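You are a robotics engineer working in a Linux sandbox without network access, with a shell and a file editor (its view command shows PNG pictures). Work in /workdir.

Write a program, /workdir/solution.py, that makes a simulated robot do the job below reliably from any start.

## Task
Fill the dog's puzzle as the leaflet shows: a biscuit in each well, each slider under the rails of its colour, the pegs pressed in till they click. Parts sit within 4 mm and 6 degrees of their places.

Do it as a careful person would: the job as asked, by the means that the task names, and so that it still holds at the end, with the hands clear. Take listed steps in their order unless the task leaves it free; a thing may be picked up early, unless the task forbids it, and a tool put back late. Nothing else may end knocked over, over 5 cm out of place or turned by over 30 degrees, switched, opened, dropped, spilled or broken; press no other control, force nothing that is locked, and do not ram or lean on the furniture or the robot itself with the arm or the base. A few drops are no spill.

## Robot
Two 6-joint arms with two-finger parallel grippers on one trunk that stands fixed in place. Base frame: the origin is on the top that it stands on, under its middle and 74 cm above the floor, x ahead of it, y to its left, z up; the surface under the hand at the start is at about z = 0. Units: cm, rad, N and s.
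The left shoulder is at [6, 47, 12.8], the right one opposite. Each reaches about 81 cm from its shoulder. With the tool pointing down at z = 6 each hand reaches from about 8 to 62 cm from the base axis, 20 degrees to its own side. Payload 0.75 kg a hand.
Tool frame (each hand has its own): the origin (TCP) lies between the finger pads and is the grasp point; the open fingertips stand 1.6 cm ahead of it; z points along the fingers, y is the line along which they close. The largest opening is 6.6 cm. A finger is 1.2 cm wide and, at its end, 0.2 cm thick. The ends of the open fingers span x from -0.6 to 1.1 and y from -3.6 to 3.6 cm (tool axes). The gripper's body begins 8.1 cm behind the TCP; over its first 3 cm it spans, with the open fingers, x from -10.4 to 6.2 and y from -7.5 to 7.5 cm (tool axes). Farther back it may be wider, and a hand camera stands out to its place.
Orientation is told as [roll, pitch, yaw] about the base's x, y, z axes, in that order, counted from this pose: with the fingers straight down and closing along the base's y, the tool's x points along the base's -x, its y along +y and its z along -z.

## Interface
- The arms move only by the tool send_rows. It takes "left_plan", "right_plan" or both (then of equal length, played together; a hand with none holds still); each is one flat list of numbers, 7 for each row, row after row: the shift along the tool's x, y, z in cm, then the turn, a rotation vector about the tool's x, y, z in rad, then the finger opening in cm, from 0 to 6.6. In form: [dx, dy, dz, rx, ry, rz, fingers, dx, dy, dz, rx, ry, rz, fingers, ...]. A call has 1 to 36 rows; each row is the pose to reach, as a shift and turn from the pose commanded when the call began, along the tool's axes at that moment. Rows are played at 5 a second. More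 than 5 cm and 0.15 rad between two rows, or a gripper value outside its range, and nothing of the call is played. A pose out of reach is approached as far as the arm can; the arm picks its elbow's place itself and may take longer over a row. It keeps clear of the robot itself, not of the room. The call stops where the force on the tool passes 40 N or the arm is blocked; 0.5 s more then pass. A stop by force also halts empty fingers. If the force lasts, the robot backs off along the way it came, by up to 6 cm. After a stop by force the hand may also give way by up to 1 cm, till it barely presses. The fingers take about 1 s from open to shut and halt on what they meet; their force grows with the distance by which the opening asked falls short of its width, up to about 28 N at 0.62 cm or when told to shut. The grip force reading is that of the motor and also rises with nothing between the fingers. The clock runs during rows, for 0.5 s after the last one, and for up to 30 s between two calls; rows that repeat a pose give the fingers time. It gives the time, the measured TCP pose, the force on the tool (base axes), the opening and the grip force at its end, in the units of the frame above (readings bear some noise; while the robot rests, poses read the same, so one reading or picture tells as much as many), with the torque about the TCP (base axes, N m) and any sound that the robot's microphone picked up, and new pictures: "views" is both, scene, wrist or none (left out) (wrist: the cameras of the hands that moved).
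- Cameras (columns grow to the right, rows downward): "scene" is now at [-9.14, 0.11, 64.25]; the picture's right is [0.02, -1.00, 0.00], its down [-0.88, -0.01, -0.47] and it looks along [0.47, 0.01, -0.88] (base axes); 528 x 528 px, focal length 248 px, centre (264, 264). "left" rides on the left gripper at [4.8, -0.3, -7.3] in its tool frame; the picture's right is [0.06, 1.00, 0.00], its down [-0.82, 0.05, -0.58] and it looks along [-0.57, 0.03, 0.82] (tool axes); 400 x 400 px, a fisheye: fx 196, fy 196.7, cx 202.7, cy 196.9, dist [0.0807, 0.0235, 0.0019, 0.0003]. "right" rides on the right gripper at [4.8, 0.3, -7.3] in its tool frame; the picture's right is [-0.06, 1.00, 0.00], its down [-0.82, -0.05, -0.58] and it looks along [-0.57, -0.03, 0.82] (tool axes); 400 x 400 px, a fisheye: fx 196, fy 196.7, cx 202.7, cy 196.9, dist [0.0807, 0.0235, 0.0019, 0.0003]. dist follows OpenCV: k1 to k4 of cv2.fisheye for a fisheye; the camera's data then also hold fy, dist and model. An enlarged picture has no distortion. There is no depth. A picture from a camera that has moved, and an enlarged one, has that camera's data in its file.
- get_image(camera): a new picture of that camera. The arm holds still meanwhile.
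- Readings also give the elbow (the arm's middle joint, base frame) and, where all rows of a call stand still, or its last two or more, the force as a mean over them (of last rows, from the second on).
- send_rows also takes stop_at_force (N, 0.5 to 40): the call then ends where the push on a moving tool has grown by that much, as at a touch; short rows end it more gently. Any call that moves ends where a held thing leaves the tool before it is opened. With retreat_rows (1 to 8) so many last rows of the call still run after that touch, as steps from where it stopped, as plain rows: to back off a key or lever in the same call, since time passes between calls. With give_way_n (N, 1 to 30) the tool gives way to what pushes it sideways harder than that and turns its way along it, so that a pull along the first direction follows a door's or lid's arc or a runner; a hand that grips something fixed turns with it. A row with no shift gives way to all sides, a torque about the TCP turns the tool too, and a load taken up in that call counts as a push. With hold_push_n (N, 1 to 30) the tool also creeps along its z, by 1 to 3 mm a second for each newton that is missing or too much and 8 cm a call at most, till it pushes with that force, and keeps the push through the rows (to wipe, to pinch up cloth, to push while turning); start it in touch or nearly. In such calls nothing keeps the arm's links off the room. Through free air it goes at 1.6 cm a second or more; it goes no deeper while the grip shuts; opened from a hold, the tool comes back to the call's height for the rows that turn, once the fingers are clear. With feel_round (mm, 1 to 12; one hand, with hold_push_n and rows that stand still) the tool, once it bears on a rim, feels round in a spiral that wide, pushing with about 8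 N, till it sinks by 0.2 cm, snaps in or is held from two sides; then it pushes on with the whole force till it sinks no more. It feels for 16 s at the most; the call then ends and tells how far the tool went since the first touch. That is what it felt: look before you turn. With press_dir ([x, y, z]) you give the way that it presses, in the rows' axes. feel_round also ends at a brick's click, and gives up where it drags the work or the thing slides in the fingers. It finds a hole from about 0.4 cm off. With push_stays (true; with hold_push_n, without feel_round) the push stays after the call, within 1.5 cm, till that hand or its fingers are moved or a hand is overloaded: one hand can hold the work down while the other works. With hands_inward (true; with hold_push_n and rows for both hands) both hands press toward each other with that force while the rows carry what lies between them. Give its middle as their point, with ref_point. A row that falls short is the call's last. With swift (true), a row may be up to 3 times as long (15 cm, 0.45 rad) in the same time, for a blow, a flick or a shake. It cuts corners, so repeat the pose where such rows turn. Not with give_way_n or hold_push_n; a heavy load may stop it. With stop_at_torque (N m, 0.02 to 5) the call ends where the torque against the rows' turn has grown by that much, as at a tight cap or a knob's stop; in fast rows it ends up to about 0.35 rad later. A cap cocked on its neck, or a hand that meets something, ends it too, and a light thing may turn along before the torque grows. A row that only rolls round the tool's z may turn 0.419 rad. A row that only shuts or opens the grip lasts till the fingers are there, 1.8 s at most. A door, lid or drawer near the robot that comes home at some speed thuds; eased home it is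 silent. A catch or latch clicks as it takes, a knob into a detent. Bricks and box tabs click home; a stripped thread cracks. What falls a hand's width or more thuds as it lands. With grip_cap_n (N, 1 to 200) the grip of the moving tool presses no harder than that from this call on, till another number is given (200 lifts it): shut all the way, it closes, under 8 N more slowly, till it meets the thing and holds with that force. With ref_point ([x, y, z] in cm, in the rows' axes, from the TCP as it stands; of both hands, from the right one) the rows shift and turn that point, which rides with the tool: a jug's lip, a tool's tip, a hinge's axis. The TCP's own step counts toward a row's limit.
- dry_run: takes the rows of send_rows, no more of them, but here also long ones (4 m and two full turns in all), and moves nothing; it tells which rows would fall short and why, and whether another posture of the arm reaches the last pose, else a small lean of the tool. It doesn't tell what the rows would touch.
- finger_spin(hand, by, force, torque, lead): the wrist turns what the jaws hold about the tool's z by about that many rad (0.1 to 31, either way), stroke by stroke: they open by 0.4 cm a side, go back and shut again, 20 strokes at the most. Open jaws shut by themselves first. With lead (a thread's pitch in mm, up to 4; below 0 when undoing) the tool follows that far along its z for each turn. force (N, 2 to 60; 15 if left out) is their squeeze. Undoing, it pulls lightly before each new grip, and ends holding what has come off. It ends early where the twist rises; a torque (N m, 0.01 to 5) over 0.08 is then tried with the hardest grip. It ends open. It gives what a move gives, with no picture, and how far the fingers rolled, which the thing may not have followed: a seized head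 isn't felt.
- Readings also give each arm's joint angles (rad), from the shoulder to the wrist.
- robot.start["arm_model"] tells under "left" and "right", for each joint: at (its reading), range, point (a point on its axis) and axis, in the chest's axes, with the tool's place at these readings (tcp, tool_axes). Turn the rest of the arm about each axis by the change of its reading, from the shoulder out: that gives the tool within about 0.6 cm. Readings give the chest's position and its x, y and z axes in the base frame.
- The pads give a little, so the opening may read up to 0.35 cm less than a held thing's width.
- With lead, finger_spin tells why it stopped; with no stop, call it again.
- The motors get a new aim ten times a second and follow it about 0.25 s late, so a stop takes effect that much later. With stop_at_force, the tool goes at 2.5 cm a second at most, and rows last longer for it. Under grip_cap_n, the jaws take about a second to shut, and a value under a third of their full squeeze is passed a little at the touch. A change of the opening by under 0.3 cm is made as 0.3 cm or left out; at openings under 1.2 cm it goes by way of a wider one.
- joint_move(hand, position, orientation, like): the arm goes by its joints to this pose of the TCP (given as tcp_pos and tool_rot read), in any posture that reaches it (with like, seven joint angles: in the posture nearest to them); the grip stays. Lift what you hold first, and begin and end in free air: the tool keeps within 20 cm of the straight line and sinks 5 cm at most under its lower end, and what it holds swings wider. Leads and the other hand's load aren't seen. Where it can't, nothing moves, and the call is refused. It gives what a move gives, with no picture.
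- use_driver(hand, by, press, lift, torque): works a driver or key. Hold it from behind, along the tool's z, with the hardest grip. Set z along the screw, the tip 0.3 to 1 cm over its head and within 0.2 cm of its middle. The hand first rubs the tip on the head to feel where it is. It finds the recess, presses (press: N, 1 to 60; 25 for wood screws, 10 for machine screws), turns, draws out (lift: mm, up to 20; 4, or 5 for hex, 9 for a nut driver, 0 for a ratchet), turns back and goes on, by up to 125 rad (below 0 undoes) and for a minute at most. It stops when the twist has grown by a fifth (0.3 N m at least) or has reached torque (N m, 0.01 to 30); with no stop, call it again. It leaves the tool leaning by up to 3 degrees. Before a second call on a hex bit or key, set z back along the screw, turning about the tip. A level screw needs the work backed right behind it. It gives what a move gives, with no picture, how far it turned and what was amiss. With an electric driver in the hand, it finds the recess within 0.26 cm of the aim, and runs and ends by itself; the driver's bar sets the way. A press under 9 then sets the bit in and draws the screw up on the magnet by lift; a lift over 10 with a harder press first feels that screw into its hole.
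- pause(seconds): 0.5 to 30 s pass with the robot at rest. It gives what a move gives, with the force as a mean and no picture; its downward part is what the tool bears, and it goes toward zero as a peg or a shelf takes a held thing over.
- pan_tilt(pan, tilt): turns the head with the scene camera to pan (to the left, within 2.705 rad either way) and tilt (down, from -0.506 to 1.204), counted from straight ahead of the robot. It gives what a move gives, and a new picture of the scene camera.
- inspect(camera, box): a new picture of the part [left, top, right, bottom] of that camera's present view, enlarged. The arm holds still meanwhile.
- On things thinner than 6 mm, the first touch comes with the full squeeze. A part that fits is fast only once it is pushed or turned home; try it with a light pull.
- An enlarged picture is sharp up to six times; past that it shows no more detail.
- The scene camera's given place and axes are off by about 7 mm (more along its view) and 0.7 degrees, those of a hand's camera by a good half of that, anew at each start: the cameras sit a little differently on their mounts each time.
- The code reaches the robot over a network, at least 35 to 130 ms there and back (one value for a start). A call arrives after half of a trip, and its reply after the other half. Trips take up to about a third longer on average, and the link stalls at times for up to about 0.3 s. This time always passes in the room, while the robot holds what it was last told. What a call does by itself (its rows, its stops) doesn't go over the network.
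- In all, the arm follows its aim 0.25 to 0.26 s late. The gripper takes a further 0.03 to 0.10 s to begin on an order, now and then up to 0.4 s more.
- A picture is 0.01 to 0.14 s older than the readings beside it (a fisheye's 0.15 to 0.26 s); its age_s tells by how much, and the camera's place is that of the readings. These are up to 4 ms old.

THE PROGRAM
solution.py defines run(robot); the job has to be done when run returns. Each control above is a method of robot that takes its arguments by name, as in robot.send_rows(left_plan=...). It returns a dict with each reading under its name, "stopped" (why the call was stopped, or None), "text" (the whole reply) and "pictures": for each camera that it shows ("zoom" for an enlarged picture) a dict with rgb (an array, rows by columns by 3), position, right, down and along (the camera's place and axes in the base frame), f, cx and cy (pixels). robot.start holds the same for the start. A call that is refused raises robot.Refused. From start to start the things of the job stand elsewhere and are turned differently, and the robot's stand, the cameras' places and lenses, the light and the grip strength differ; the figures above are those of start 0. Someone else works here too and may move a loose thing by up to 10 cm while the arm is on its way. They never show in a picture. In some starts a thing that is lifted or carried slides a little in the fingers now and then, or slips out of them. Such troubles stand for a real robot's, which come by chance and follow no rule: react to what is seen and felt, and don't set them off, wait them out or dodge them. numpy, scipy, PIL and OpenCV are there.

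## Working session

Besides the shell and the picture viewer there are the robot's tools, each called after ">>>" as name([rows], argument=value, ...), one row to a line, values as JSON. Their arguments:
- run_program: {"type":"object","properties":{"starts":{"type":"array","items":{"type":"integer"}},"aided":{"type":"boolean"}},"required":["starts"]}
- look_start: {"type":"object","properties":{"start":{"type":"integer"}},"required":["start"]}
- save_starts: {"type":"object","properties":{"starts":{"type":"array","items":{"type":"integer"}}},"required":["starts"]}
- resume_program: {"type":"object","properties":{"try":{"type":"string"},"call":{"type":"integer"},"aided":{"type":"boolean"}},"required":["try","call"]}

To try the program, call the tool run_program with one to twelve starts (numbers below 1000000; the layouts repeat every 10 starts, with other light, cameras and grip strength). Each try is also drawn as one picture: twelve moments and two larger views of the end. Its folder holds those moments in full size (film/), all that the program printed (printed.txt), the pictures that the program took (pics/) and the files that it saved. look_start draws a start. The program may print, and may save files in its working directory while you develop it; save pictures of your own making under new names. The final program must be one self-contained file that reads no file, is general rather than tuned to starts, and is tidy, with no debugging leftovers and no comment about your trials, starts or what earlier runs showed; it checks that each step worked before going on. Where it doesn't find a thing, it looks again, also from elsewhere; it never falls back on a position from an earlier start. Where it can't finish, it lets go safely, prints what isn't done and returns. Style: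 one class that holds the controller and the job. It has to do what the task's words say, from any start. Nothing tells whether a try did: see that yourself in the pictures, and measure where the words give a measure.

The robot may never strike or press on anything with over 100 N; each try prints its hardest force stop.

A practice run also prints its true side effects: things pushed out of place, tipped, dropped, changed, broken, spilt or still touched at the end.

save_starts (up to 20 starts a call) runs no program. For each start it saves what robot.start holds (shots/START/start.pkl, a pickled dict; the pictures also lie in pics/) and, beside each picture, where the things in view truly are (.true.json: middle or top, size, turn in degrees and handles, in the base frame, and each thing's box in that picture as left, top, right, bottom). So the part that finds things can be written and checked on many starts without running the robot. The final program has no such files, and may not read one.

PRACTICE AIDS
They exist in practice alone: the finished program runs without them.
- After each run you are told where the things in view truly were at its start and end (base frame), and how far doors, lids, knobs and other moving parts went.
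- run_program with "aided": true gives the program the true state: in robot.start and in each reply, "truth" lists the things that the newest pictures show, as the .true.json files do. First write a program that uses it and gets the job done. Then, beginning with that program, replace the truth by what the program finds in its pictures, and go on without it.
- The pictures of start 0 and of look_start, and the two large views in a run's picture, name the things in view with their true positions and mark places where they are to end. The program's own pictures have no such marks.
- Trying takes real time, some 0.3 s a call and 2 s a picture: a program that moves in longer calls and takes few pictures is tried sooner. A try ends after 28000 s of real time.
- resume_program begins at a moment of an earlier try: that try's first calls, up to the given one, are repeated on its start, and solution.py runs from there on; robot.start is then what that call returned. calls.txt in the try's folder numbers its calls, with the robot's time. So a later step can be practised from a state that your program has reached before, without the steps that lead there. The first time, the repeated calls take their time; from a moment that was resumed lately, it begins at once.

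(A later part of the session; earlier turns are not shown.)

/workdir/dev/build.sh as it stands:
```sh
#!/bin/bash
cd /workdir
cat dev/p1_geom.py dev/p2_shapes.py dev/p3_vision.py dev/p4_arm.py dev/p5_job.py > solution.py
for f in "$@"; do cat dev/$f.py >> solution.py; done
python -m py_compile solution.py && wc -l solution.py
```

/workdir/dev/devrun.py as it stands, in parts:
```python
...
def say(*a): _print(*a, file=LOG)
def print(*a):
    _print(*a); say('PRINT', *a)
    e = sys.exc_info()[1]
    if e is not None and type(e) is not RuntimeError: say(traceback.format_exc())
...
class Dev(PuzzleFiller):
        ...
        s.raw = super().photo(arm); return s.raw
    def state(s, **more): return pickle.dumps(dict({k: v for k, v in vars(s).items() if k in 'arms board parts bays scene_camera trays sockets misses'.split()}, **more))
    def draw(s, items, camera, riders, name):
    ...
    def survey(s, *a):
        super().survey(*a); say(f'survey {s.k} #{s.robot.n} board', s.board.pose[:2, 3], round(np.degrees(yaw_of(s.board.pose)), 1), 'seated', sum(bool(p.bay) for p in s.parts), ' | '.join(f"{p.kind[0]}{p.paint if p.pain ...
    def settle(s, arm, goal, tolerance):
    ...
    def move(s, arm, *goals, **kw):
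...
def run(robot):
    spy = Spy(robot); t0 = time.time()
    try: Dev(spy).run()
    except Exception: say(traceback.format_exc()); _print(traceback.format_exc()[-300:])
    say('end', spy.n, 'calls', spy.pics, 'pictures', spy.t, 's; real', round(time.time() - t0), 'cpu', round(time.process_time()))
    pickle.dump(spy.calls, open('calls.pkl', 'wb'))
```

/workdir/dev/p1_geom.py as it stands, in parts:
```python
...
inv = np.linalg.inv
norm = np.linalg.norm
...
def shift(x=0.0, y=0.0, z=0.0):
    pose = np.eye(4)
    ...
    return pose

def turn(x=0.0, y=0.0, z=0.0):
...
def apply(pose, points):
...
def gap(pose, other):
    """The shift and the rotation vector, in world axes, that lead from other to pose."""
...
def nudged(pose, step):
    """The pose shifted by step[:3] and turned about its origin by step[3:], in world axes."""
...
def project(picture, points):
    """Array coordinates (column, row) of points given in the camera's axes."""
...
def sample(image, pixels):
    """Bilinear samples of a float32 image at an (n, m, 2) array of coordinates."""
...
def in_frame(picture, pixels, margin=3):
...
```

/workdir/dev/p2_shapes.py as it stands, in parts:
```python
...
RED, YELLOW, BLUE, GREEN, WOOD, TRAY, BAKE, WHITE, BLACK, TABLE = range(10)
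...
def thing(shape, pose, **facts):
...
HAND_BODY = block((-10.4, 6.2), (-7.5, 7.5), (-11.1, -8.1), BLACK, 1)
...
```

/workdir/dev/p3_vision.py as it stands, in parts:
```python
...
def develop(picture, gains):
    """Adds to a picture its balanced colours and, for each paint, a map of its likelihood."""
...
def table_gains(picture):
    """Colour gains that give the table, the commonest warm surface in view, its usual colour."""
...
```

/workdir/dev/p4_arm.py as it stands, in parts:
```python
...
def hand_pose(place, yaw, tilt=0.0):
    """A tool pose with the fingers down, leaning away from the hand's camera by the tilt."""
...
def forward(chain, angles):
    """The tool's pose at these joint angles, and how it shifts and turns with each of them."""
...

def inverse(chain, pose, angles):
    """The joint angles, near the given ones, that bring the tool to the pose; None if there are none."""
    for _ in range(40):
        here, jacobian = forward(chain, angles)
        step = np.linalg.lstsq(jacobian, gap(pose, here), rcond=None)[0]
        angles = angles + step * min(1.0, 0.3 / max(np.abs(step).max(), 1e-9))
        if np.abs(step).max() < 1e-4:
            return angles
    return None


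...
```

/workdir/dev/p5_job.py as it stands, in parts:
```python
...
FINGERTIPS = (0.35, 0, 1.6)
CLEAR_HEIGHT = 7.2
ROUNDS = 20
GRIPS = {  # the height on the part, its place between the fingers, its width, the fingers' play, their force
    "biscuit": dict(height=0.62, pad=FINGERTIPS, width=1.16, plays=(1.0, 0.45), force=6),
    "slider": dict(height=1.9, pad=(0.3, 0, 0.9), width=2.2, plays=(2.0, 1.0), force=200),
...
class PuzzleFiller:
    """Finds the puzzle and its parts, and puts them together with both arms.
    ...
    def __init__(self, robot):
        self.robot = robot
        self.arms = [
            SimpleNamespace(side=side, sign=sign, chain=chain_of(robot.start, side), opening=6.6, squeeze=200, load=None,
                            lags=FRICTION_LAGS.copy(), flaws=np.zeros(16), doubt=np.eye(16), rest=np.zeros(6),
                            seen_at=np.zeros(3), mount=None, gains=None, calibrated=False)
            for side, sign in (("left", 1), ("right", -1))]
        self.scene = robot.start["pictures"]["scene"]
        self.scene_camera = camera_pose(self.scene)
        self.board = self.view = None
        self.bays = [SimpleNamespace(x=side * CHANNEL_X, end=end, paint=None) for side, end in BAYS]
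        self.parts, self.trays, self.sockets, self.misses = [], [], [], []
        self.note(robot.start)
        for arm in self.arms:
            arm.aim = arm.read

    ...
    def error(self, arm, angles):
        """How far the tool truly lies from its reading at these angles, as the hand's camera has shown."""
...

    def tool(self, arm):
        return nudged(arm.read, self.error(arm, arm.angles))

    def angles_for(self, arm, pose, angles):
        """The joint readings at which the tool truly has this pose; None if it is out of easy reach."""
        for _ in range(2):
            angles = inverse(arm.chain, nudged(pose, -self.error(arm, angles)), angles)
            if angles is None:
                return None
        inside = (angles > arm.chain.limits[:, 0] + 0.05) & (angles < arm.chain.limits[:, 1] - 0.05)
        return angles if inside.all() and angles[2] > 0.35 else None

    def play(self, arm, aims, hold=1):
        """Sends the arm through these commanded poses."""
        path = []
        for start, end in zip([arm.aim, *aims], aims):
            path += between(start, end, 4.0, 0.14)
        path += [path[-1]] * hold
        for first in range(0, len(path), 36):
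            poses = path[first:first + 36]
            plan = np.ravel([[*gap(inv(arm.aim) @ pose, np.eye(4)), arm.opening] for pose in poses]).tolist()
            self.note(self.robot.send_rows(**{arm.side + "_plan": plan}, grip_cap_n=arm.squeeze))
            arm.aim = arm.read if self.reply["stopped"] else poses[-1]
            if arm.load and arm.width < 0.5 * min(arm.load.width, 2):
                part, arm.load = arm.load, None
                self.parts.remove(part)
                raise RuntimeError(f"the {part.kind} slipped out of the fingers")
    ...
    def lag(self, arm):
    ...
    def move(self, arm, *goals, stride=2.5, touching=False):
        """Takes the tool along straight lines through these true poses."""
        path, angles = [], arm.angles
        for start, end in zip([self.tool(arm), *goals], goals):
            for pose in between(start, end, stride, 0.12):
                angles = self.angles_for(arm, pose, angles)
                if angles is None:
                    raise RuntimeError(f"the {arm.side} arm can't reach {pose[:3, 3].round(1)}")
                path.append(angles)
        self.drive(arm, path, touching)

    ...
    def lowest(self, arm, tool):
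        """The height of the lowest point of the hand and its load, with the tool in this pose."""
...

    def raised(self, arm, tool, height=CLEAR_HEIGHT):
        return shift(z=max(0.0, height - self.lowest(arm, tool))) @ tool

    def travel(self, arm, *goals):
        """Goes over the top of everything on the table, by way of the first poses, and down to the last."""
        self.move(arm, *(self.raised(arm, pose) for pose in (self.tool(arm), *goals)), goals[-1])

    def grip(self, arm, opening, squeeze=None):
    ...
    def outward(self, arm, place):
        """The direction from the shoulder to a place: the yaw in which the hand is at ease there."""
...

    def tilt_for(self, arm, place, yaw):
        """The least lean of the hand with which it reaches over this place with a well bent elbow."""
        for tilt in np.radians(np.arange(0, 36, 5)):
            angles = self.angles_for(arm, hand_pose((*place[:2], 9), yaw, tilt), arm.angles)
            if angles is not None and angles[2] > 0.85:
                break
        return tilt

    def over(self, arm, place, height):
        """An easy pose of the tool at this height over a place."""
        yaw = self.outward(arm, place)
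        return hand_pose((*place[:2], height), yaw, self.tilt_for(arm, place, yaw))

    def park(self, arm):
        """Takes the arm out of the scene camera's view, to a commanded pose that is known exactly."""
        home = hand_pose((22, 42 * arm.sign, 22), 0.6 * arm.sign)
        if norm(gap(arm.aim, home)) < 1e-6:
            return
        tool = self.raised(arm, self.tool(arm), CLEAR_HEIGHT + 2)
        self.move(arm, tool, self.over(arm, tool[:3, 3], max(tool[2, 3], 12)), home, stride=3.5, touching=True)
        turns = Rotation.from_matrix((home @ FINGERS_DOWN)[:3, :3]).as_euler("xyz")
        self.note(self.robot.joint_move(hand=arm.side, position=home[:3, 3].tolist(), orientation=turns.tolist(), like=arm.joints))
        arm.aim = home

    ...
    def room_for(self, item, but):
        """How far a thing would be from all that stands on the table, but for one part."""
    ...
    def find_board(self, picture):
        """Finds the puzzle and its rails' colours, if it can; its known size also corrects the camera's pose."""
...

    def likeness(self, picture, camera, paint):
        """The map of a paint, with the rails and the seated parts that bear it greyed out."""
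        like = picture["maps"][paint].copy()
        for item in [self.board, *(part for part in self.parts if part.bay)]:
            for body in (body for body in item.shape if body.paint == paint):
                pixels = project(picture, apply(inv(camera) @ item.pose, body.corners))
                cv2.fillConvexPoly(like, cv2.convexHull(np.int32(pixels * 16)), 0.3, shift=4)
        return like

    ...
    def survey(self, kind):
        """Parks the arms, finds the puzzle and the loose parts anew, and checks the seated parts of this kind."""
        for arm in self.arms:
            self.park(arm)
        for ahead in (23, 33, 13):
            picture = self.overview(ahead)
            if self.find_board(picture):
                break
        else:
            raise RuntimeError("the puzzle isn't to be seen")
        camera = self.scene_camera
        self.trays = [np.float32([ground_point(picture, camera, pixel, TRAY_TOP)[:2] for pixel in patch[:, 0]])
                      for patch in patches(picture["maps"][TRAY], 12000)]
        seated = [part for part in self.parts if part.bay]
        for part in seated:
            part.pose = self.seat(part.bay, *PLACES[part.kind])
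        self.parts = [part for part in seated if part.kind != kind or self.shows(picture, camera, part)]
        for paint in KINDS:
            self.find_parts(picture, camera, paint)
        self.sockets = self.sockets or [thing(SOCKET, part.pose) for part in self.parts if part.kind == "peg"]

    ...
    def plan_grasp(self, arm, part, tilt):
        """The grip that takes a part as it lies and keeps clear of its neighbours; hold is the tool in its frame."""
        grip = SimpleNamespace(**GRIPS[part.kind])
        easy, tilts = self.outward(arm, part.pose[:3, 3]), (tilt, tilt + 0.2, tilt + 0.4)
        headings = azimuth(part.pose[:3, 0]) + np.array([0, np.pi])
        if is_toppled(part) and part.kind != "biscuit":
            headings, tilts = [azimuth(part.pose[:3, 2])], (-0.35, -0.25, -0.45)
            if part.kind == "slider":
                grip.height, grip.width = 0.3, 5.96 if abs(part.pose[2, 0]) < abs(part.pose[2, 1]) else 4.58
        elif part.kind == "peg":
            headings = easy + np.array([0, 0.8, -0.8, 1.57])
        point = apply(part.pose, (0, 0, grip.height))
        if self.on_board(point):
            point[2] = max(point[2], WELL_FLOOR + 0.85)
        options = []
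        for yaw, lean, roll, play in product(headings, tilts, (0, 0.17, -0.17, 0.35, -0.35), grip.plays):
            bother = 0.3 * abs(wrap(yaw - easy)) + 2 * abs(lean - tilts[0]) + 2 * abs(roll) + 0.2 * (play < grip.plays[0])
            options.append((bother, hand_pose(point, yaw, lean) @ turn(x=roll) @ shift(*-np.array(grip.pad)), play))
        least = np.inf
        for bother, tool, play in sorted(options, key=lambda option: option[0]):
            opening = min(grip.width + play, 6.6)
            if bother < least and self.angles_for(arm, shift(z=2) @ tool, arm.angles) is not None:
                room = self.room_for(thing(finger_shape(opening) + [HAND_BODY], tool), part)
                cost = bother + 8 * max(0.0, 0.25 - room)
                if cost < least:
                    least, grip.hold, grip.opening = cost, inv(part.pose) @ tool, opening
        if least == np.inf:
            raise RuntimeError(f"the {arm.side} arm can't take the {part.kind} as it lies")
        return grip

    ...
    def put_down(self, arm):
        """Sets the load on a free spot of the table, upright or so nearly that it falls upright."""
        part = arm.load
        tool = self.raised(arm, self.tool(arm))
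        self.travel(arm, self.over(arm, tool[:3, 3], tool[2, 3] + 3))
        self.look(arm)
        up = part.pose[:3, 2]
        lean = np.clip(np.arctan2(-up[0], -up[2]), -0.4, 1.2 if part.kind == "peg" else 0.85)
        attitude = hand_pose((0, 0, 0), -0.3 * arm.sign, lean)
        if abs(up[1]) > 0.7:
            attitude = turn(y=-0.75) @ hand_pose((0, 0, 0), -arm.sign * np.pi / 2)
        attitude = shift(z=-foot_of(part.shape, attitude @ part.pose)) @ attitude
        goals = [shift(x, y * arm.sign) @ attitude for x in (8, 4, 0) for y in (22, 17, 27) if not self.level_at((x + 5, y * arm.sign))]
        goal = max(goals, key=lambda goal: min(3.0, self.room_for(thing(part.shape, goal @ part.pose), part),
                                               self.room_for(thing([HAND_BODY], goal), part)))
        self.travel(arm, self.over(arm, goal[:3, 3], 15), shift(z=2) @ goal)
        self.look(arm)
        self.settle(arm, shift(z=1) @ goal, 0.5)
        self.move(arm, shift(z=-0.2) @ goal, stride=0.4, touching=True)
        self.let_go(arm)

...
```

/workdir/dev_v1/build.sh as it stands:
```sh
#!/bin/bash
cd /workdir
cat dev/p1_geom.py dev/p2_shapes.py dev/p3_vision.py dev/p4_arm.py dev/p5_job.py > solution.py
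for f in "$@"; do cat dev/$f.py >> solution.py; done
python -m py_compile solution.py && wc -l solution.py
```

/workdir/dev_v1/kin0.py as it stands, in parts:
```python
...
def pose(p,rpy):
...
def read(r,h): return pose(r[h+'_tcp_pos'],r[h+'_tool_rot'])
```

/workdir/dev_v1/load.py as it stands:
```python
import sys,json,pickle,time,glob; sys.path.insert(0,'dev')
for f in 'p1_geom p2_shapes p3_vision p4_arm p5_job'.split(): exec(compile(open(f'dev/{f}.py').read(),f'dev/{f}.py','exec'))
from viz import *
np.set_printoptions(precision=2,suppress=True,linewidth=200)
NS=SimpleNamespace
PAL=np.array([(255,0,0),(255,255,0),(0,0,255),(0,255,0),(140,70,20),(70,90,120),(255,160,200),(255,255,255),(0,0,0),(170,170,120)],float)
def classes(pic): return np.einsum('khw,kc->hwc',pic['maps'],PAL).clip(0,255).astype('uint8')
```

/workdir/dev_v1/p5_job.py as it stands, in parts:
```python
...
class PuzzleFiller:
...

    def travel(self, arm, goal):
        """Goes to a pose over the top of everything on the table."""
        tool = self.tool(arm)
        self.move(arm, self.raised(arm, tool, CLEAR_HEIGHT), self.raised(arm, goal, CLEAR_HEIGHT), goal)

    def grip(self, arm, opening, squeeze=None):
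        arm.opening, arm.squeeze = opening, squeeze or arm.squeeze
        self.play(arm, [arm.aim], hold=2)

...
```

```bash
cd /workdir; cat > dev/xwall.py <<'E'


def run(robot):
    np.set_printoptions(precision=3, suppress=True, linewidth=200)
    s = PuzzleFiller(robot); arm = s.arms[0]
    s.play(arm, [shift(y=-8) @ arm.aim])
    def go(a, n):
        a0 = inverse(arm.chain, arm.aim, arm.angles)
        s.play(arm, [forward(arm.chain, a0 + (a - a0) * k / n)[0] for k in range(1, n + 1)])
    for q0 in (0.3, 0.55, 0.8, 1.05, 1.3):
        go(np.array([q0, 0.05, 1.6, 0, 1.5, 0]), 8)
        for q1 in np.arange(-0.1, -0.9, -0.025):
            try:
                go(np.array([q0, q1, 1.65 - q1, 0, 1.5, 0]), 2)
            except RuntimeError as e:
                print('stopped'); break
            if 'hardest press of base, trunk or arm so far' in s.reply and abs(s.lag(arm)[1]) > 0.04 or abs(s.lag(arm)[0]) > 0.015: break
        a = arm.angles
        print(q0, round(q1, 3), a[:2], s.lag(arm)[:2], 'corner', round(47 - 30 * np.sin(a[1]) * np.sin(a[0]), 2), s.reply['left_elbow'], s.reply.get('hardest press of base, trunk or arm so far'))
        go(np.array([q0, 0.05, 1.6, 0, 1.5, 0]), 8)
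E
dev/build.sh xwall
```

```text
1307 solution.py
```

>>> run_program(starts=[9], aided=true)

```text
start 9: the program ran to its end; ended at 118 s after 91 calls; force stops 0; side effects: none; picture: runs/013_start9/film.png
truly, at the start (base frame, cm): dog puzzle board middle [22.7, -5.4, 1.7], turned -94.0 degrees; bone biscuit middle [19.9, -24.9, 1.6], turned 5.0 degrees; red slider middle [20.0, 16.9, 2.4], turned -90.0 degrees; bone biscuit middle [19.9, -29.8, 1.6], turned -5.0 degrees; yellow slider middle [20.0, 26.5, 2.4], turned -90.0 degrees; bone biscuit middle [19.9, -34.7, 1.6], turned 5.0 degrees; blue slider middle [29.0, 16.9, 2.4], turned -90.0 degrees; bone biscuit middle [19.9, -39.6, 1.6], turned -5.0 degrees; green slider middle [29.0, 26.5, 2.4], turned -90.0 degrees; locking peg middle [27.7, -28.2, 3.5], turned -90.0 degrees; locking peg middle [27.7, -36.2, 3.5], turned -90.0 degrees; locking peg middle [34.2, -28.2, 3.5], turned -90.0 degrees; locking peg middle [34.2, -36.2, 3.5], turned -90.0 degrees; leaflet middle [53.4, -42.6, 13.3], turned -93.0 degrees; slider board middle [24.5, 21.7, 0.5], turned -90.0 degrees; biscuit board middle [26.7, -32.2, 1.1], turned -90.0 degrees
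truly, at the end (base frame, cm): dog puzzle board middle [22.7, -5.4, 1.7], turned -94.0 degrees; bone biscuit middle [19.9, -24.9, 1.6], turned 5.0 degrees; red slider middle [20.0, 16.9, 2.4], turned -90.0 degrees; bone biscuit middle [19.9, -29.8, 1.6], turned -5.0 degrees; yellow slider middle [20.0, 26.5, 2.4], turned -90.0 degrees; bone biscuit middle [19.9, -34.7, 1.6], turned 5.0 degrees; blue slider middle [29.0, 16.9, 2.4], turned -90.0 degrees; bone biscuit middle [19.9, -39.6, 1.6], turned -5.0 degrees; green slider middle [29.0, 26.5, 2.4], turned -90.0 degrees; locking peg middle [27.7, -28.2, 3.5], turned -90.0 degrees; locking peg middle [27.7, -36.2, 3.5], turned -90.0 degrees; locking peg middle [34.2, -28.2, 3.5], turned -90.0 degrees; locking peg middle [34.2, -36.2, 3.5], turned -90.0 degrees; slider board middle [24.5, 21.7, 0.5], turned -90.0 degrees; leaflet middle [53.4, -42.6, 13.3], turned -93.0 degrees; biscuit board middle [26.7, -32.2, 1.1], turned -90.0 degrees
0.3 -0.65 [ 0.292 -0.585] [ 0.008 -0.108] corner 51.77 [-5.22, 50.3, 41.09] 33 N
0.55 -0.475 [ 0.556 -0.439] [-0.006 -0.051] corner 53.73 [-0.31, 50.89, 42.52] 34 N
stopped
0.8 -0.425 [ 0.805 -0.39 ] [-0.  0.] corner 55.21 [1.9, 51.3, 42.78] 46 N
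stopped
1.05 -0.4 [ 1.048 -0.369] [-0. -0.] corner 56.38 [3.4, 51.6, 42.91] 46 N
stopped
1.3 -0.425 [ 1.303 -0.376] [-0.  0.] corner 57.62 [4.51, 52.3, 42.91] 46 N
```

```bash
cd /workdir; python - <<'E'
p='dev/p4_arm.py'; s=open(p).read()
s=s.replace('''def inverse(chain, pose, angles):''','''def elbow_at(chain, angles):
    swing, lean = (turn(*(chain.axes[k] * (angles - chain.angles)[k])) for k in (0, 1))
    return chain.points[1] + apply(swing @ lean, chain.points[2] - chain.points[1])


def inverse(chain, pose, angles):''')
open(p,'w').write(s)

p='dev/p5_job.py'; s=open(p).read()
def rep(a,b):
    global s
    assert s.count(a)==1,(s.count(a),a)
    s=s.replace(a,b)
rep('''CLEAR_HEIGHT = 7.2
''','''CLEAR_HEIGHT = 7.2
ELBOW_RADIUS = 4.7
NEAREST_WALL = 54.5  # the left arm's foot reaches this far
''')
rep('''        self.board = self.view = None
''','''        self.board = self.view = None
        self.wall = NEAREST_WALL
''')
rep('''    def tool(self, arm):
        return nudged(arm.read, self.error(arm, arm.angles))

    def angles_for(self, arm, pose, angles):
        """The joint readings at which the tool truly has this pose; None if it is out of easy reach."""
        for _ in range(2):
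            angles = inverse(arm.chain, nudged(pose, -self.error(arm, angles)), angles)
            if angles is None:
                return None
        inside = (angles > arm.chain.limits[:, 0] + 0.05) & (angles < arm.chain.limits[:, 1] - 0.05)
        return angles if inside.all() and angles[2] > 0.35 else None
''','''    def tool(self, arm):
        return nudged(arm.read, self.error(arm, arm.angles))

    def angles_for(self, arm, pose, near=None):
        """The joint readings at which the tool truly has this pose, if it is in reach and clear of the wall."""
        angles = np.array([-self.outward(arm, pose[:3, 3]), 0.2, 1.7, 0, 1.2, 0]) if near is None else near
        for _ in range(2):
            angles = inverse(arm.chain, nudged(pose, -self.error(arm, angles)), angles)
            if angles is None:
                break
        else:
            inside = (angles > arm.chain.limits[:, 0] + 0.05) & (angles < arm.chain.limits[:, 1] - 0.05)
            if inside.all() and angles[2] > 0.35 and elbow_at(arm.chain, angles)[1] + ELBOW_RADIUS < self.wall:
                return angles
        raise RuntimeError(f"the {arm.side} arm can't reach {pose[:3, 3].round(1)}")

    def at_ease(self, arm, pose):
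        """Whether the arm takes a pose with a well bent elbow, and with room to spare at the wall and the joints' ends."""
        try:
            angles = self.angles_for(arm, pose)
        except RuntimeError:
            return False
        spare = np.abs(arm.chain.limits - angles[:, None]).min()
        leftmost = max(elbow_at(arm.chain, angles)[1] + ELBOW_RADIUS, apply(pose, HAND_BODY.corners)[:, 1].max())
        return angles[2] > 0.85 and spare > 0.15 and leftmost < self.wall - 1
''')
rep('''                angles = self.angles_for(arm, pose, angles)
                if angles is None:
                    raise RuntimeError(f"the {arm.side} arm can't reach {pose[:3, 3].round(1)}")
''','''                angles = self.angles_for(arm, pose, angles)
''')
rep('''    def travel(self, arm, *goals):
        """Goes over the top of everything on the table, by way of the first poses, and down to the last."""
        self.move(arm, *(self.raised(arm, pose) for pose in (self.tool(arm), *goals)), goals[-1])
''','''    def travel(self, arm, goal):
        """Rises over everything on the table, swings across by the joints, and goes down to the goal."""
        start = self.angles_for(arm, self.raised(arm, self.tool(arm)), arm.angles)
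        end = self.angles_for(arm, self.raised(arm, goal))
        swing = np.linspace(start, end, 2 + int(np.abs((end - start) * [1.6, 1.6, 1.6, 1, 1, 1]).max() / 0.1))
        poses = [nudged(forward(arm.chain, angles)[0], self.error(arm, angles)) for angles in swing]
        self.move(arm, *(self.raised(arm, pose) for pose in poses), goal, stride=3.5)
''')
rep('''    def tilt_for(self, arm, place, yaw):
        """The least lean of the hand with which it reaches over this place with a well bent elbow."""
        for tilt in np.radians(np.arange(0, 36, 5)):
            angles = self.angles_for(arm, hand_pose((*place[:2], 9), yaw, tilt), arm.angles)
            if angles is not None and angles[2] > 0.85:
                break
        return tilt
''','''    def tilt_for(self, arm, place, yaw, height=9):
        """The least lean of the hand with which it is at ease at this height over a place."""
        tilts = np.radians([0, 5, 10, 15, 20, 25, 30, -10, -20, -30])
        return next((tilt for tilt in tilts if self.at_ease(arm, hand_pose((*place[:2], height), yaw, tilt))), 0.6)
''')
rep('''self.tilt_for(arm, place, yaw))

    def park''','''self.tilt_for(arm, place, yaw, height))

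    def park''')
rep('''        home = hand_pose((22, 42 * arm.sign, 22), 0.6 * arm.sign)
        if norm(gap(arm.aim, home)) < 1e-6:
            return
        tool = self.raised(arm, self.tool(arm), CLEAR_HEIGHT + 2)
        self.move(arm, tool, self.over(arm, tool[:3, 3], max(tool[2, 3], 12)), home, stride=3.5, touching=True)
''','''        home = hand_pose((30, 40 * arm.sign, 24), -0.28 * arm.sign)
        if norm(gap(arm.aim, home)) < 1e-6:
            return
        self.travel(arm, nudged(home, self.error(arm, self.angles_for(arm, home))))
''')
rep('''    def raised(self, arm, tool, height=CLEAR_HEIGHT):
        return shift(z=max(0.0, height - self.lowest(arm, tool))) @ tool''','''    def raised(self, arm, tool):
        return shift(z=max(0.0, CLEAR_HEIGHT - self.lowest(arm, tool))) @ tool''')
rep('''    def likeness(self, picture, camera, paint):''','''    def find_wall(self, picture):
        """How far the table reaches to the left, where a wall runs along it."""
        xs, ys = np.meshgrid(np.arange(22, 32), np.arange(NEAREST_WALL, 70, 0.25))
        pixels = project(picture, apply(inv(self.scene_camera), np.stack([xs, ys, 0 * xs], -1)))
        table = sample(picture["maps"][[TABLE, BAKE, WOOD]].sum(0), pixels) * in_frame(picture, pixels)
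        return ys[np.argmin(table.mean(1) > 0.4), 0]

    def likeness(self, picture, camera, paint):''')
rep('''        camera = self.scene_camera
        self.trays =''','''        camera, self.wall = self.scene_camera, self.find_wall(picture)
        self.trays =''')
rep('''        easy, tilts = self.outward(arm, part.pose[:3, 3]), (tilt, tilt + 0.2, tilt + 0.4)''','''        easy, tilts = self.outward(arm, part.pose[:3, 3]), np.arange(tilt, 0.7, 0.1)''')
rep('''            if bother < least and self.angles_for(arm, shift(z=2) @ tool, arm.angles) is not None:''','''            if bother < least and self.at_ease(arm, tool) and self.at_ease(arm, shift(z=6) @ tool):''')
rep('''        goal = max(goals, key=lambda goal: min(3.0, self.room_for(thing(part.shape, goal @ part.pose), part),
                                               self.room_for(thing([HAND_BODY], goal), part)))
        self.travel(arm, self.over(arm, goal[:3, 3], 15), shift(z=2) @ goal)
''','''        goal = max(goals, key=lambda goal: min(3.0 if self.at_ease(arm, shift(z=8) @ goal) else -9,
                                               self.room_for(thing(part.shape, goal @ part.pose), part),
                                               self.room_for(thing([HAND_BODY], goal), part)))
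        self.travel(arm, shift(z=2) @ goal)
''')
open(p,'w').write(s)
p='dev/devrun.py'; s=open(p).read()
rep("""'seated', sum""","""'wall', s.wall, 'seated', sum""")
rep("""trays sockets misses'""","""trays sockets misses wall'""")
rep("""    say('end', spy.n,""","""    say('elbow max y', max(r['left_elbow'][1] for n, k, r in spy.calls if 'left_elbow' in r))
    say('end', spy.n,""")
open(p,'w').write(s)
E
cat > /tmp/a5.py <<'E'
exec(open('dev/load.py').read())
st=pickle.load(open('shots/9/start.pkl','rb')); s=PuzzleFiller(NS(start=st,Refused=KeyError)); arm=s.arms[0]
print(elbow_at(arm.chain,np.array([0.805,-.39,2,0,1.5,0])))
for f in sorted(glob.glob('runs/0*/view*.pkl')):
    d=pickle.load(open(f,'rb')); n=f.split('start')[1].split('/')[0]
    s=PuzzleFiller(NS(start=pickle.load(open(f'shots/{n}/start.pkl','rb')),Refused=KeyError))
    pic=develop(d['raw'],table_gains(d['raw'])); ok=s.find_board(pic)
    xs, ys = np.meshgrid(np.arange(22, 32), np.arange(54, 68, 1.0))
    pixels = project(pic, apply(inv(s.scene_camera), np.stack([xs, ys, 0 * xs], -1)))
    print(f,ok,s.find_wall(pic),(sample(pic["maps"][[TABLE, BAKE, WOOD]].sum(0), pixels) * in_frame(pic, pixels)).mean(1).round(1))
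E
python /tmp/a5.py; ls runs/009_start11
```

```text
[ 1.89 51.27 42.82]
runs/010_start0/view001.pkl True 62.5 [0.9 0.9 0.9 0.9 0.9 0.9 0.9 0.9 0.9 0.  0.  0.  0.  0. ]
runs/010_start0/view024.pkl True 62.5 [0.9 0.9 0.9 0.9 0.9 0.9 0.9 0.9 0.9 0.  0.  0.  0.  0. ]
runs/010_start0/view079.pkl False 60.5 [0.9 0.9 0.9 0.9 0.9 0.9 0.9 0.  0.  0.  0.  0.  0.  0. ]
calls.txt
film
film.png
log.pkl
pics
printed.txt
solution.py
```

```bash
cd /workdir; python - <<'E'
p='dev/p5_job.py'; s=open(p).read()
s=s.replace('''"""How far the table reaches to the left, where a wall runs along it."""
        xs, ys = np.meshgrid(np.arange(22, 32), np.arange(NEAREST_WALL, 70, 0.25))
        pixels = project(picture, apply(inv(self.scene_camera), np.stack([xs, ys, 0 * xs], -1)))''','''"""How far, at the least, the table reaches to the left, where a wall runs along it."""
        xs, ys = np.meshgrid(np.arange(22, 32), np.arange(NEAREST_WALL, 70, 0.25))
        pixels = project(picture, apply(inv(self.scene_camera), np.stack([xs, ys + 1.5, 0 * xs], -1)))''')
open(p,'w').write(s)
E
dev/build.sh devrun
```

```text
1408 solution.py
```

>>> run_program(starts=[9], aided=true)

```text
start 9: the program ran to its end; ended at 842 s after 576 calls; force stops 0; side effects: none; picture: runs/014_start9/film.png
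truly, at the start (base frame, cm): dog puzzle board middle [22.7, -5.4, 1.7], turned -94.0 degrees; bone biscuit middle [19.9, -24.9, 1.6], turned 5.0 degrees; red slider middle [20.0, 16.9, 2.4], turned -90.0 degrees; bone biscuit middle [19.9, -29.8, 1.6], turned -5.0 degrees; yellow slider middle [20.0, 26.5, 2.4], turned -90.0 degrees; bone biscuit middle [19.9, -34.7, 1.6], turned 5.0 degrees; blue slider middle [29.0, 16.9, 2.4], turned -90.0 degrees; bone biscuit middle [19.9, -39.6, 1.6], turned -5.0 degrees; green slider middle [29.0, 26.5, 2.4], turned -90.0 degrees; locking peg middle [27.7, -28.2, 3.5], turned -90.0 degrees; locking peg middle [27.7, -36.2, 3.5], turned -90.0 degrees; locking peg middle [34.2, -28.2, 3.5], turned -90.0 degrees; locking peg middle [34.2, -36.2, 3.5], turned -90.0 degrees; leaflet middle [53.4, -42.6, 13.3], turned -93.0 degrees; slider board middle [24.5, 21.7, 0.5], turned -90.0 degrees; biscuit board middle [26.7, -32.2, 1.1], turned -90.0 degrees
truly, at the end (base frame, cm): dog puzzle board middle [22.2, -3.1, 1.7], turned -90.0 degrees; red slider middle [26.3, 0.5, 3.9], turned -90.0 degrees; yellow slider middle [26.2, -8.2, 3.9], turned -90.0 degrees; blue slider middle [18.3, 0.5, 3.9], turned -90.0 degrees; green slider middle [18.2, -6.7, 3.9], turned -90.0 degrees; locking peg middle [26.3, 4.6, 3.3], turned -39.0 degrees; locking peg middle [41.0, -54.4, 1.2], turned -147.0 degrees; locking peg middle [18.3, 4.6, 3.3], turned -33.0 degrees; locking peg middle [43.3, -24.0, 1.2], turned 102.0 degrees; biscuit board middle [26.7, -32.2, 1.1], turned -90.0 degrees; leaflet middle [54.6, -42.6, 13.3], turned -95.0 degrees; slider board middle [24.5, 21.7, 0.5], turned -90.0 degrees
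Trying again: the slider or the puzzle isn't where it should be
Trying again: the peg doesn't go in
While letting go: the right arm can't reach [  8.  -22.   12.4]
Trying again: The truth value of an array with more than one element is ambiguous. Use a.any() or a.all()
Trying again: the peg isn't where it was seen
Trying again: the peg doesn't go in
While letting go: the right arm can't reach [  8.  -22.   12.3]
Trying again: the peg isn't where it was seen
While letting go: the right arm can't reach [  8.  -22.   12.2]
Trying again: the peg isn't where it was
Trying again: the right arm can't reach [  8.  -22.   12.3]
While letting go: the right arm can't reach [  8.  -22.   12.2]
Trying again: the right arm can't reach [ 5.  -3.6 12.2]
While letting go: the right arm can't reach [  8.  -22.   12.2]
Trying again: the peg isn't where it was seen
While letting go: the right arm can't reach [  8.  -22.   12.2]
Trying again: the peg isn't where it was seen
While letting go: the right arm can't reach [  8.  -22.   12.2]
Trying again: the peg isn't where it was seen
While letting go: the right arm can't reach [  8.  -22.   12.2]
Trying again: the peg isn't where it was seen
While letting go: the right arm can't reach [  8.  -22.   12.2]
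Trying again: the peg isn't where it was seen
While letting go: the right arm can't reach [  8.  -22.   12.2]
Trying again: the peg isn't where it was seen
While letting go: the right arm can't reach [  8.  -22.   12.2]
Trying again: the peg isn't where it was seen
While letting go: the right arm can't reach [  8.  -22.   12.2]
Trying again: the peg isn't where it was seen
While letting go: the right arm can't reach [  8.  -22.   12.2]
Trying again: the right arm can't reach [ 4.6 -3.7 12.2]
While letting go: the right arm can't reach [  8.  -22.   12.2]
Not done: 2 of the pegs.
```

```bash
cd /workdir; L=runs/014_start9/log.txt; wc -l $L; grep -n -E "^(survey|==|PRINT|end|elbow)|heard" $L | cut -c1-260 | head -60
```

```text
576 runs/014_start9/log.txt
3:survey 1 #7 board [23.43 -5.57] -4.4 wall 56.0 seated 0 b 0.57 [ -0.5 -29.5   0.9] | b 0.57 [ -1.3 -19.7   0.9] | b 0.57 [ -0.9 -24.6   0.9] | b 0.57 [ -0.1 -34.4   0.9] | s0 0.90 [-4.4 22.   0.9] | s1 0.84 [-5.1 31.6  0.9] | s2 0.84 [ 4.6 22.7  0.9] | s3 0.
12:== pick biscuit t=19.5 #16 tilt 0.00 z-axis [ 0.  0. -1.] y-axis [-0.08  1.   -0.  ] open 2.16 room 1.93
30:== pick biscuit t=46.5 #33 tilt 0.00 z-axis [ 0. -0. -1.] y-axis [ 0.09  1.   -0.  ] open 2.16 room 1.95
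48:== pick biscuit t=74.5 #50 tilt 0.00 z-axis [ 0.  0. -1.] y-axis [-0.08  1.   -0.  ] open 2.16 room 1.94
66:== pick biscuit t=100.0 #67 tilt 0.00 z-axis [ 0. -0. -1.] y-axis [ 0.08  1.   -0.  ] open 2.16 room 3.61
83:survey 24 #87 board [23.43 -5.57] -4.4 wall 56.0 seated 4 s0 0.90 [-4.4 22.   0.9] | s1 0.84 [-5.1 31.6  0.9] | s2 0.84 [ 4.7 22.7  0.9] | s3 0.85 [ 3.9 32.3  0.9] | p 0.76 [  6.7 -22.4   0.9] | p 0.75 [  7.3 -30.4   0.9] | p 0.72 [ 13.2 -21.9   0.9] | p 0.
92:== pick slider t=139.1 #96 tilt 0.00 z-axis [ 0. -0. -1.] y-axis [ 1.  0. -0.] open 4.20 room 3.28
116:== pick slider t=170.9 #119 tilt 0.00 z-axis [-0. -0. -1.] y-axis [1. 0. 0.] open 4.20 room 5.21
141:== pick slider t=206.1 #145 tilt 0.60 z-axis [-0.17 -0.56 -0.81] y-axis [ 0.99 -0.1  -0.14] open 4.20 room 2.61
173:== pick slider t=261.4 #179 tilt 0.44 z-axis [ 0.   -0.42 -0.91] y-axis [ 1.  0. -0.] open 4.20 room 12.66
182:PRINT Trying again: the slider or the puzzle isn't where it should be
183:== put down
193:survey 51 #201 board [23.02 -3.36] -0.2 wall 56.0 seated 7 s3 0.86 [-15.4  25.   -0. ] | p 0.75 [  5.5 -25.    0.9] | p 0.74 [  5.5 -33.    0.9] | p 0.71 [ 12.  -25.    0.9] | p 0.69 [ 12.  -33.    0.9]
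196:== pick slider t=306.6 #203 tilt 0.35 z-axis [ 0.33 -0.1  -0.94] y-axis [0.29 0.96 0.  ] open 4.20 room 7.69
217:survey 57 #228 board [22.99 -3.33] -0.3 wall 56.0 seated 8 p 0.75 [  5.6 -25.1   0.9] | p 0.74 [  5.6 -33.1   0.9] | p 0.71 [ 12.1 -25.    0.9] | p 0.68 [ 12.1 -33.    0.9]
220:== pick peg t=349.4 #230 tilt 0.09 z-axis [ 0.07  0.06 -1.  ] y-axis [-0.63  0.77 -0.  ] open 4.60 room 2.28
255:  #270 t=407.8 send_rows {'heard': 'snap'}
263:== pick peg t=419.3 #276 tilt 0.00 z-axis [ 0.  0. -1.] y-axis [-0.54  0.84  0.  ] open 4.60 room 2.44
279:  #293 t=443.3 send_rows {'heard': 'snap'}
287:== pick peg t=455.3 #299 tilt 0.00 z-axis [ 0.  0. -1.] y-axis [-0.42  0.91 -0.  ] open 4.60 room 2.50
318:PRINT Trying again: the peg doesn't go in
319:== put down
322:PRINT While letting go: the right arm can't reach [  8.  -22.   12.4]
324:survey 81 #342 board [23.01 -3.33] -0.3 wall 56.0 seated 10 p 0.71 [ 12.1 -33.    0.9] | p 0.32 [ 23.3 -23.4   0.9] lying
325:  #343 t=516.6 send_rows {'heard': 'thud'}
329:== pick peg t=516.6 #344 tilt 0.00 z-axis [ 0.  0. -1.] y-axis [-0.5   0.86  0.  ] open 4.60 room 8.61
334:PRINT Trying again: The truth value of an array with more than one element is ambiguous. Use a.any() or a.all()
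358:survey 84 #355 board [23.01 -3.33] -0.3 wall 56.0 seated 10 p 0.71 [ 12.1 -33.1   0.9] | p 0.31 [ 22.9 -23.3   0.9] lying
362:PRINT Trying again: the peg isn't where it was seen
364:survey 86 #362 board [23.01 -3.33] -0.3 wall 56.0 seated 10 p 0.71 [ 12.1 -33.1   0.9]
367:== pick peg t=540.6 #364 tilt 0.00 z-axis [ 0.  0. -1.] y-axis [-0.34  0.94 -0.  ] open 4.60 room 2.53
399:PRINT Trying again: the peg doesn't go in
400:== put down
403:PRINT While letting go: the right arm can't reach [  8.  -22.   12.3]
405:survey 96 #412 board [23.02 -3.32] -0.3 wall 56.0 seated 10 
411:PRINT Trying again: the peg isn't where it was seen
412:== put down
415:PRINT While letting go: the right arm can't reach [  8.  -22.   12.2]
418:survey 100 #425 board [23.02 -3.32] -0.3 wall 56.0 seated 10 p 0.31 [ 23.1 -23.3   0.9] lying
419:  #426 t=624.8 send_rows {'heard': 'thud'}
423:== pick peg t=624.8 #427 tilt 0.00 z-axis [-0.    0.34 -0.94] y-axis [ 1.  0. -0.] open 4.60 room 4.61
426:PRINT Trying again: the peg isn't where it was
430:survey 103 #436 board [23.02 -3.32] -0.3 wall 56.0 seated 10 p 0.67 [ 13.2 -43.2   0.9] lying
433:== pick peg t=642.4 #438 tilt 0.00 z-axis [-0.09  0.33 -0.94] y-axis [0.97 0.26 0.  ] open 4.60 room 10.32
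440:== put down
443:PRINT Trying again: the right arm can't reach [  8.  -22.   12.3]
444:== put down
447:PRINT While letting go: the right arm can't reach [  8.  -22.   12.2]
449:survey 108 #453 board [23.02 -3.32] -0.3 wall 56.0 seated 10 
453:PRINT Trying again: the right arm can't reach [ 5.  -3.6 12.2]
454:== put down
455:  #458 t=675.9 send_rows {'heard': 'thud'}
458:PRINT While letting go: the right arm can't reach [  8.  -22.   12.2]
460:survey 111 #464 board [23.02 -3.32] -0.3 wall 56.0 seated 10 
466:PRINT Trying again: the peg isn't where it was seen
467:== put down
470:PRINT While letting go: the right arm can't reach [  8.  -22.   12.2]
473:survey 115 #477 board [23.02 -3.32] -0.3 wall 56.0 seated 10 
479:PRINT Trying again: the peg isn't where it was seen
480:== put down
```

View /workdir/runs/014_start9/film.png

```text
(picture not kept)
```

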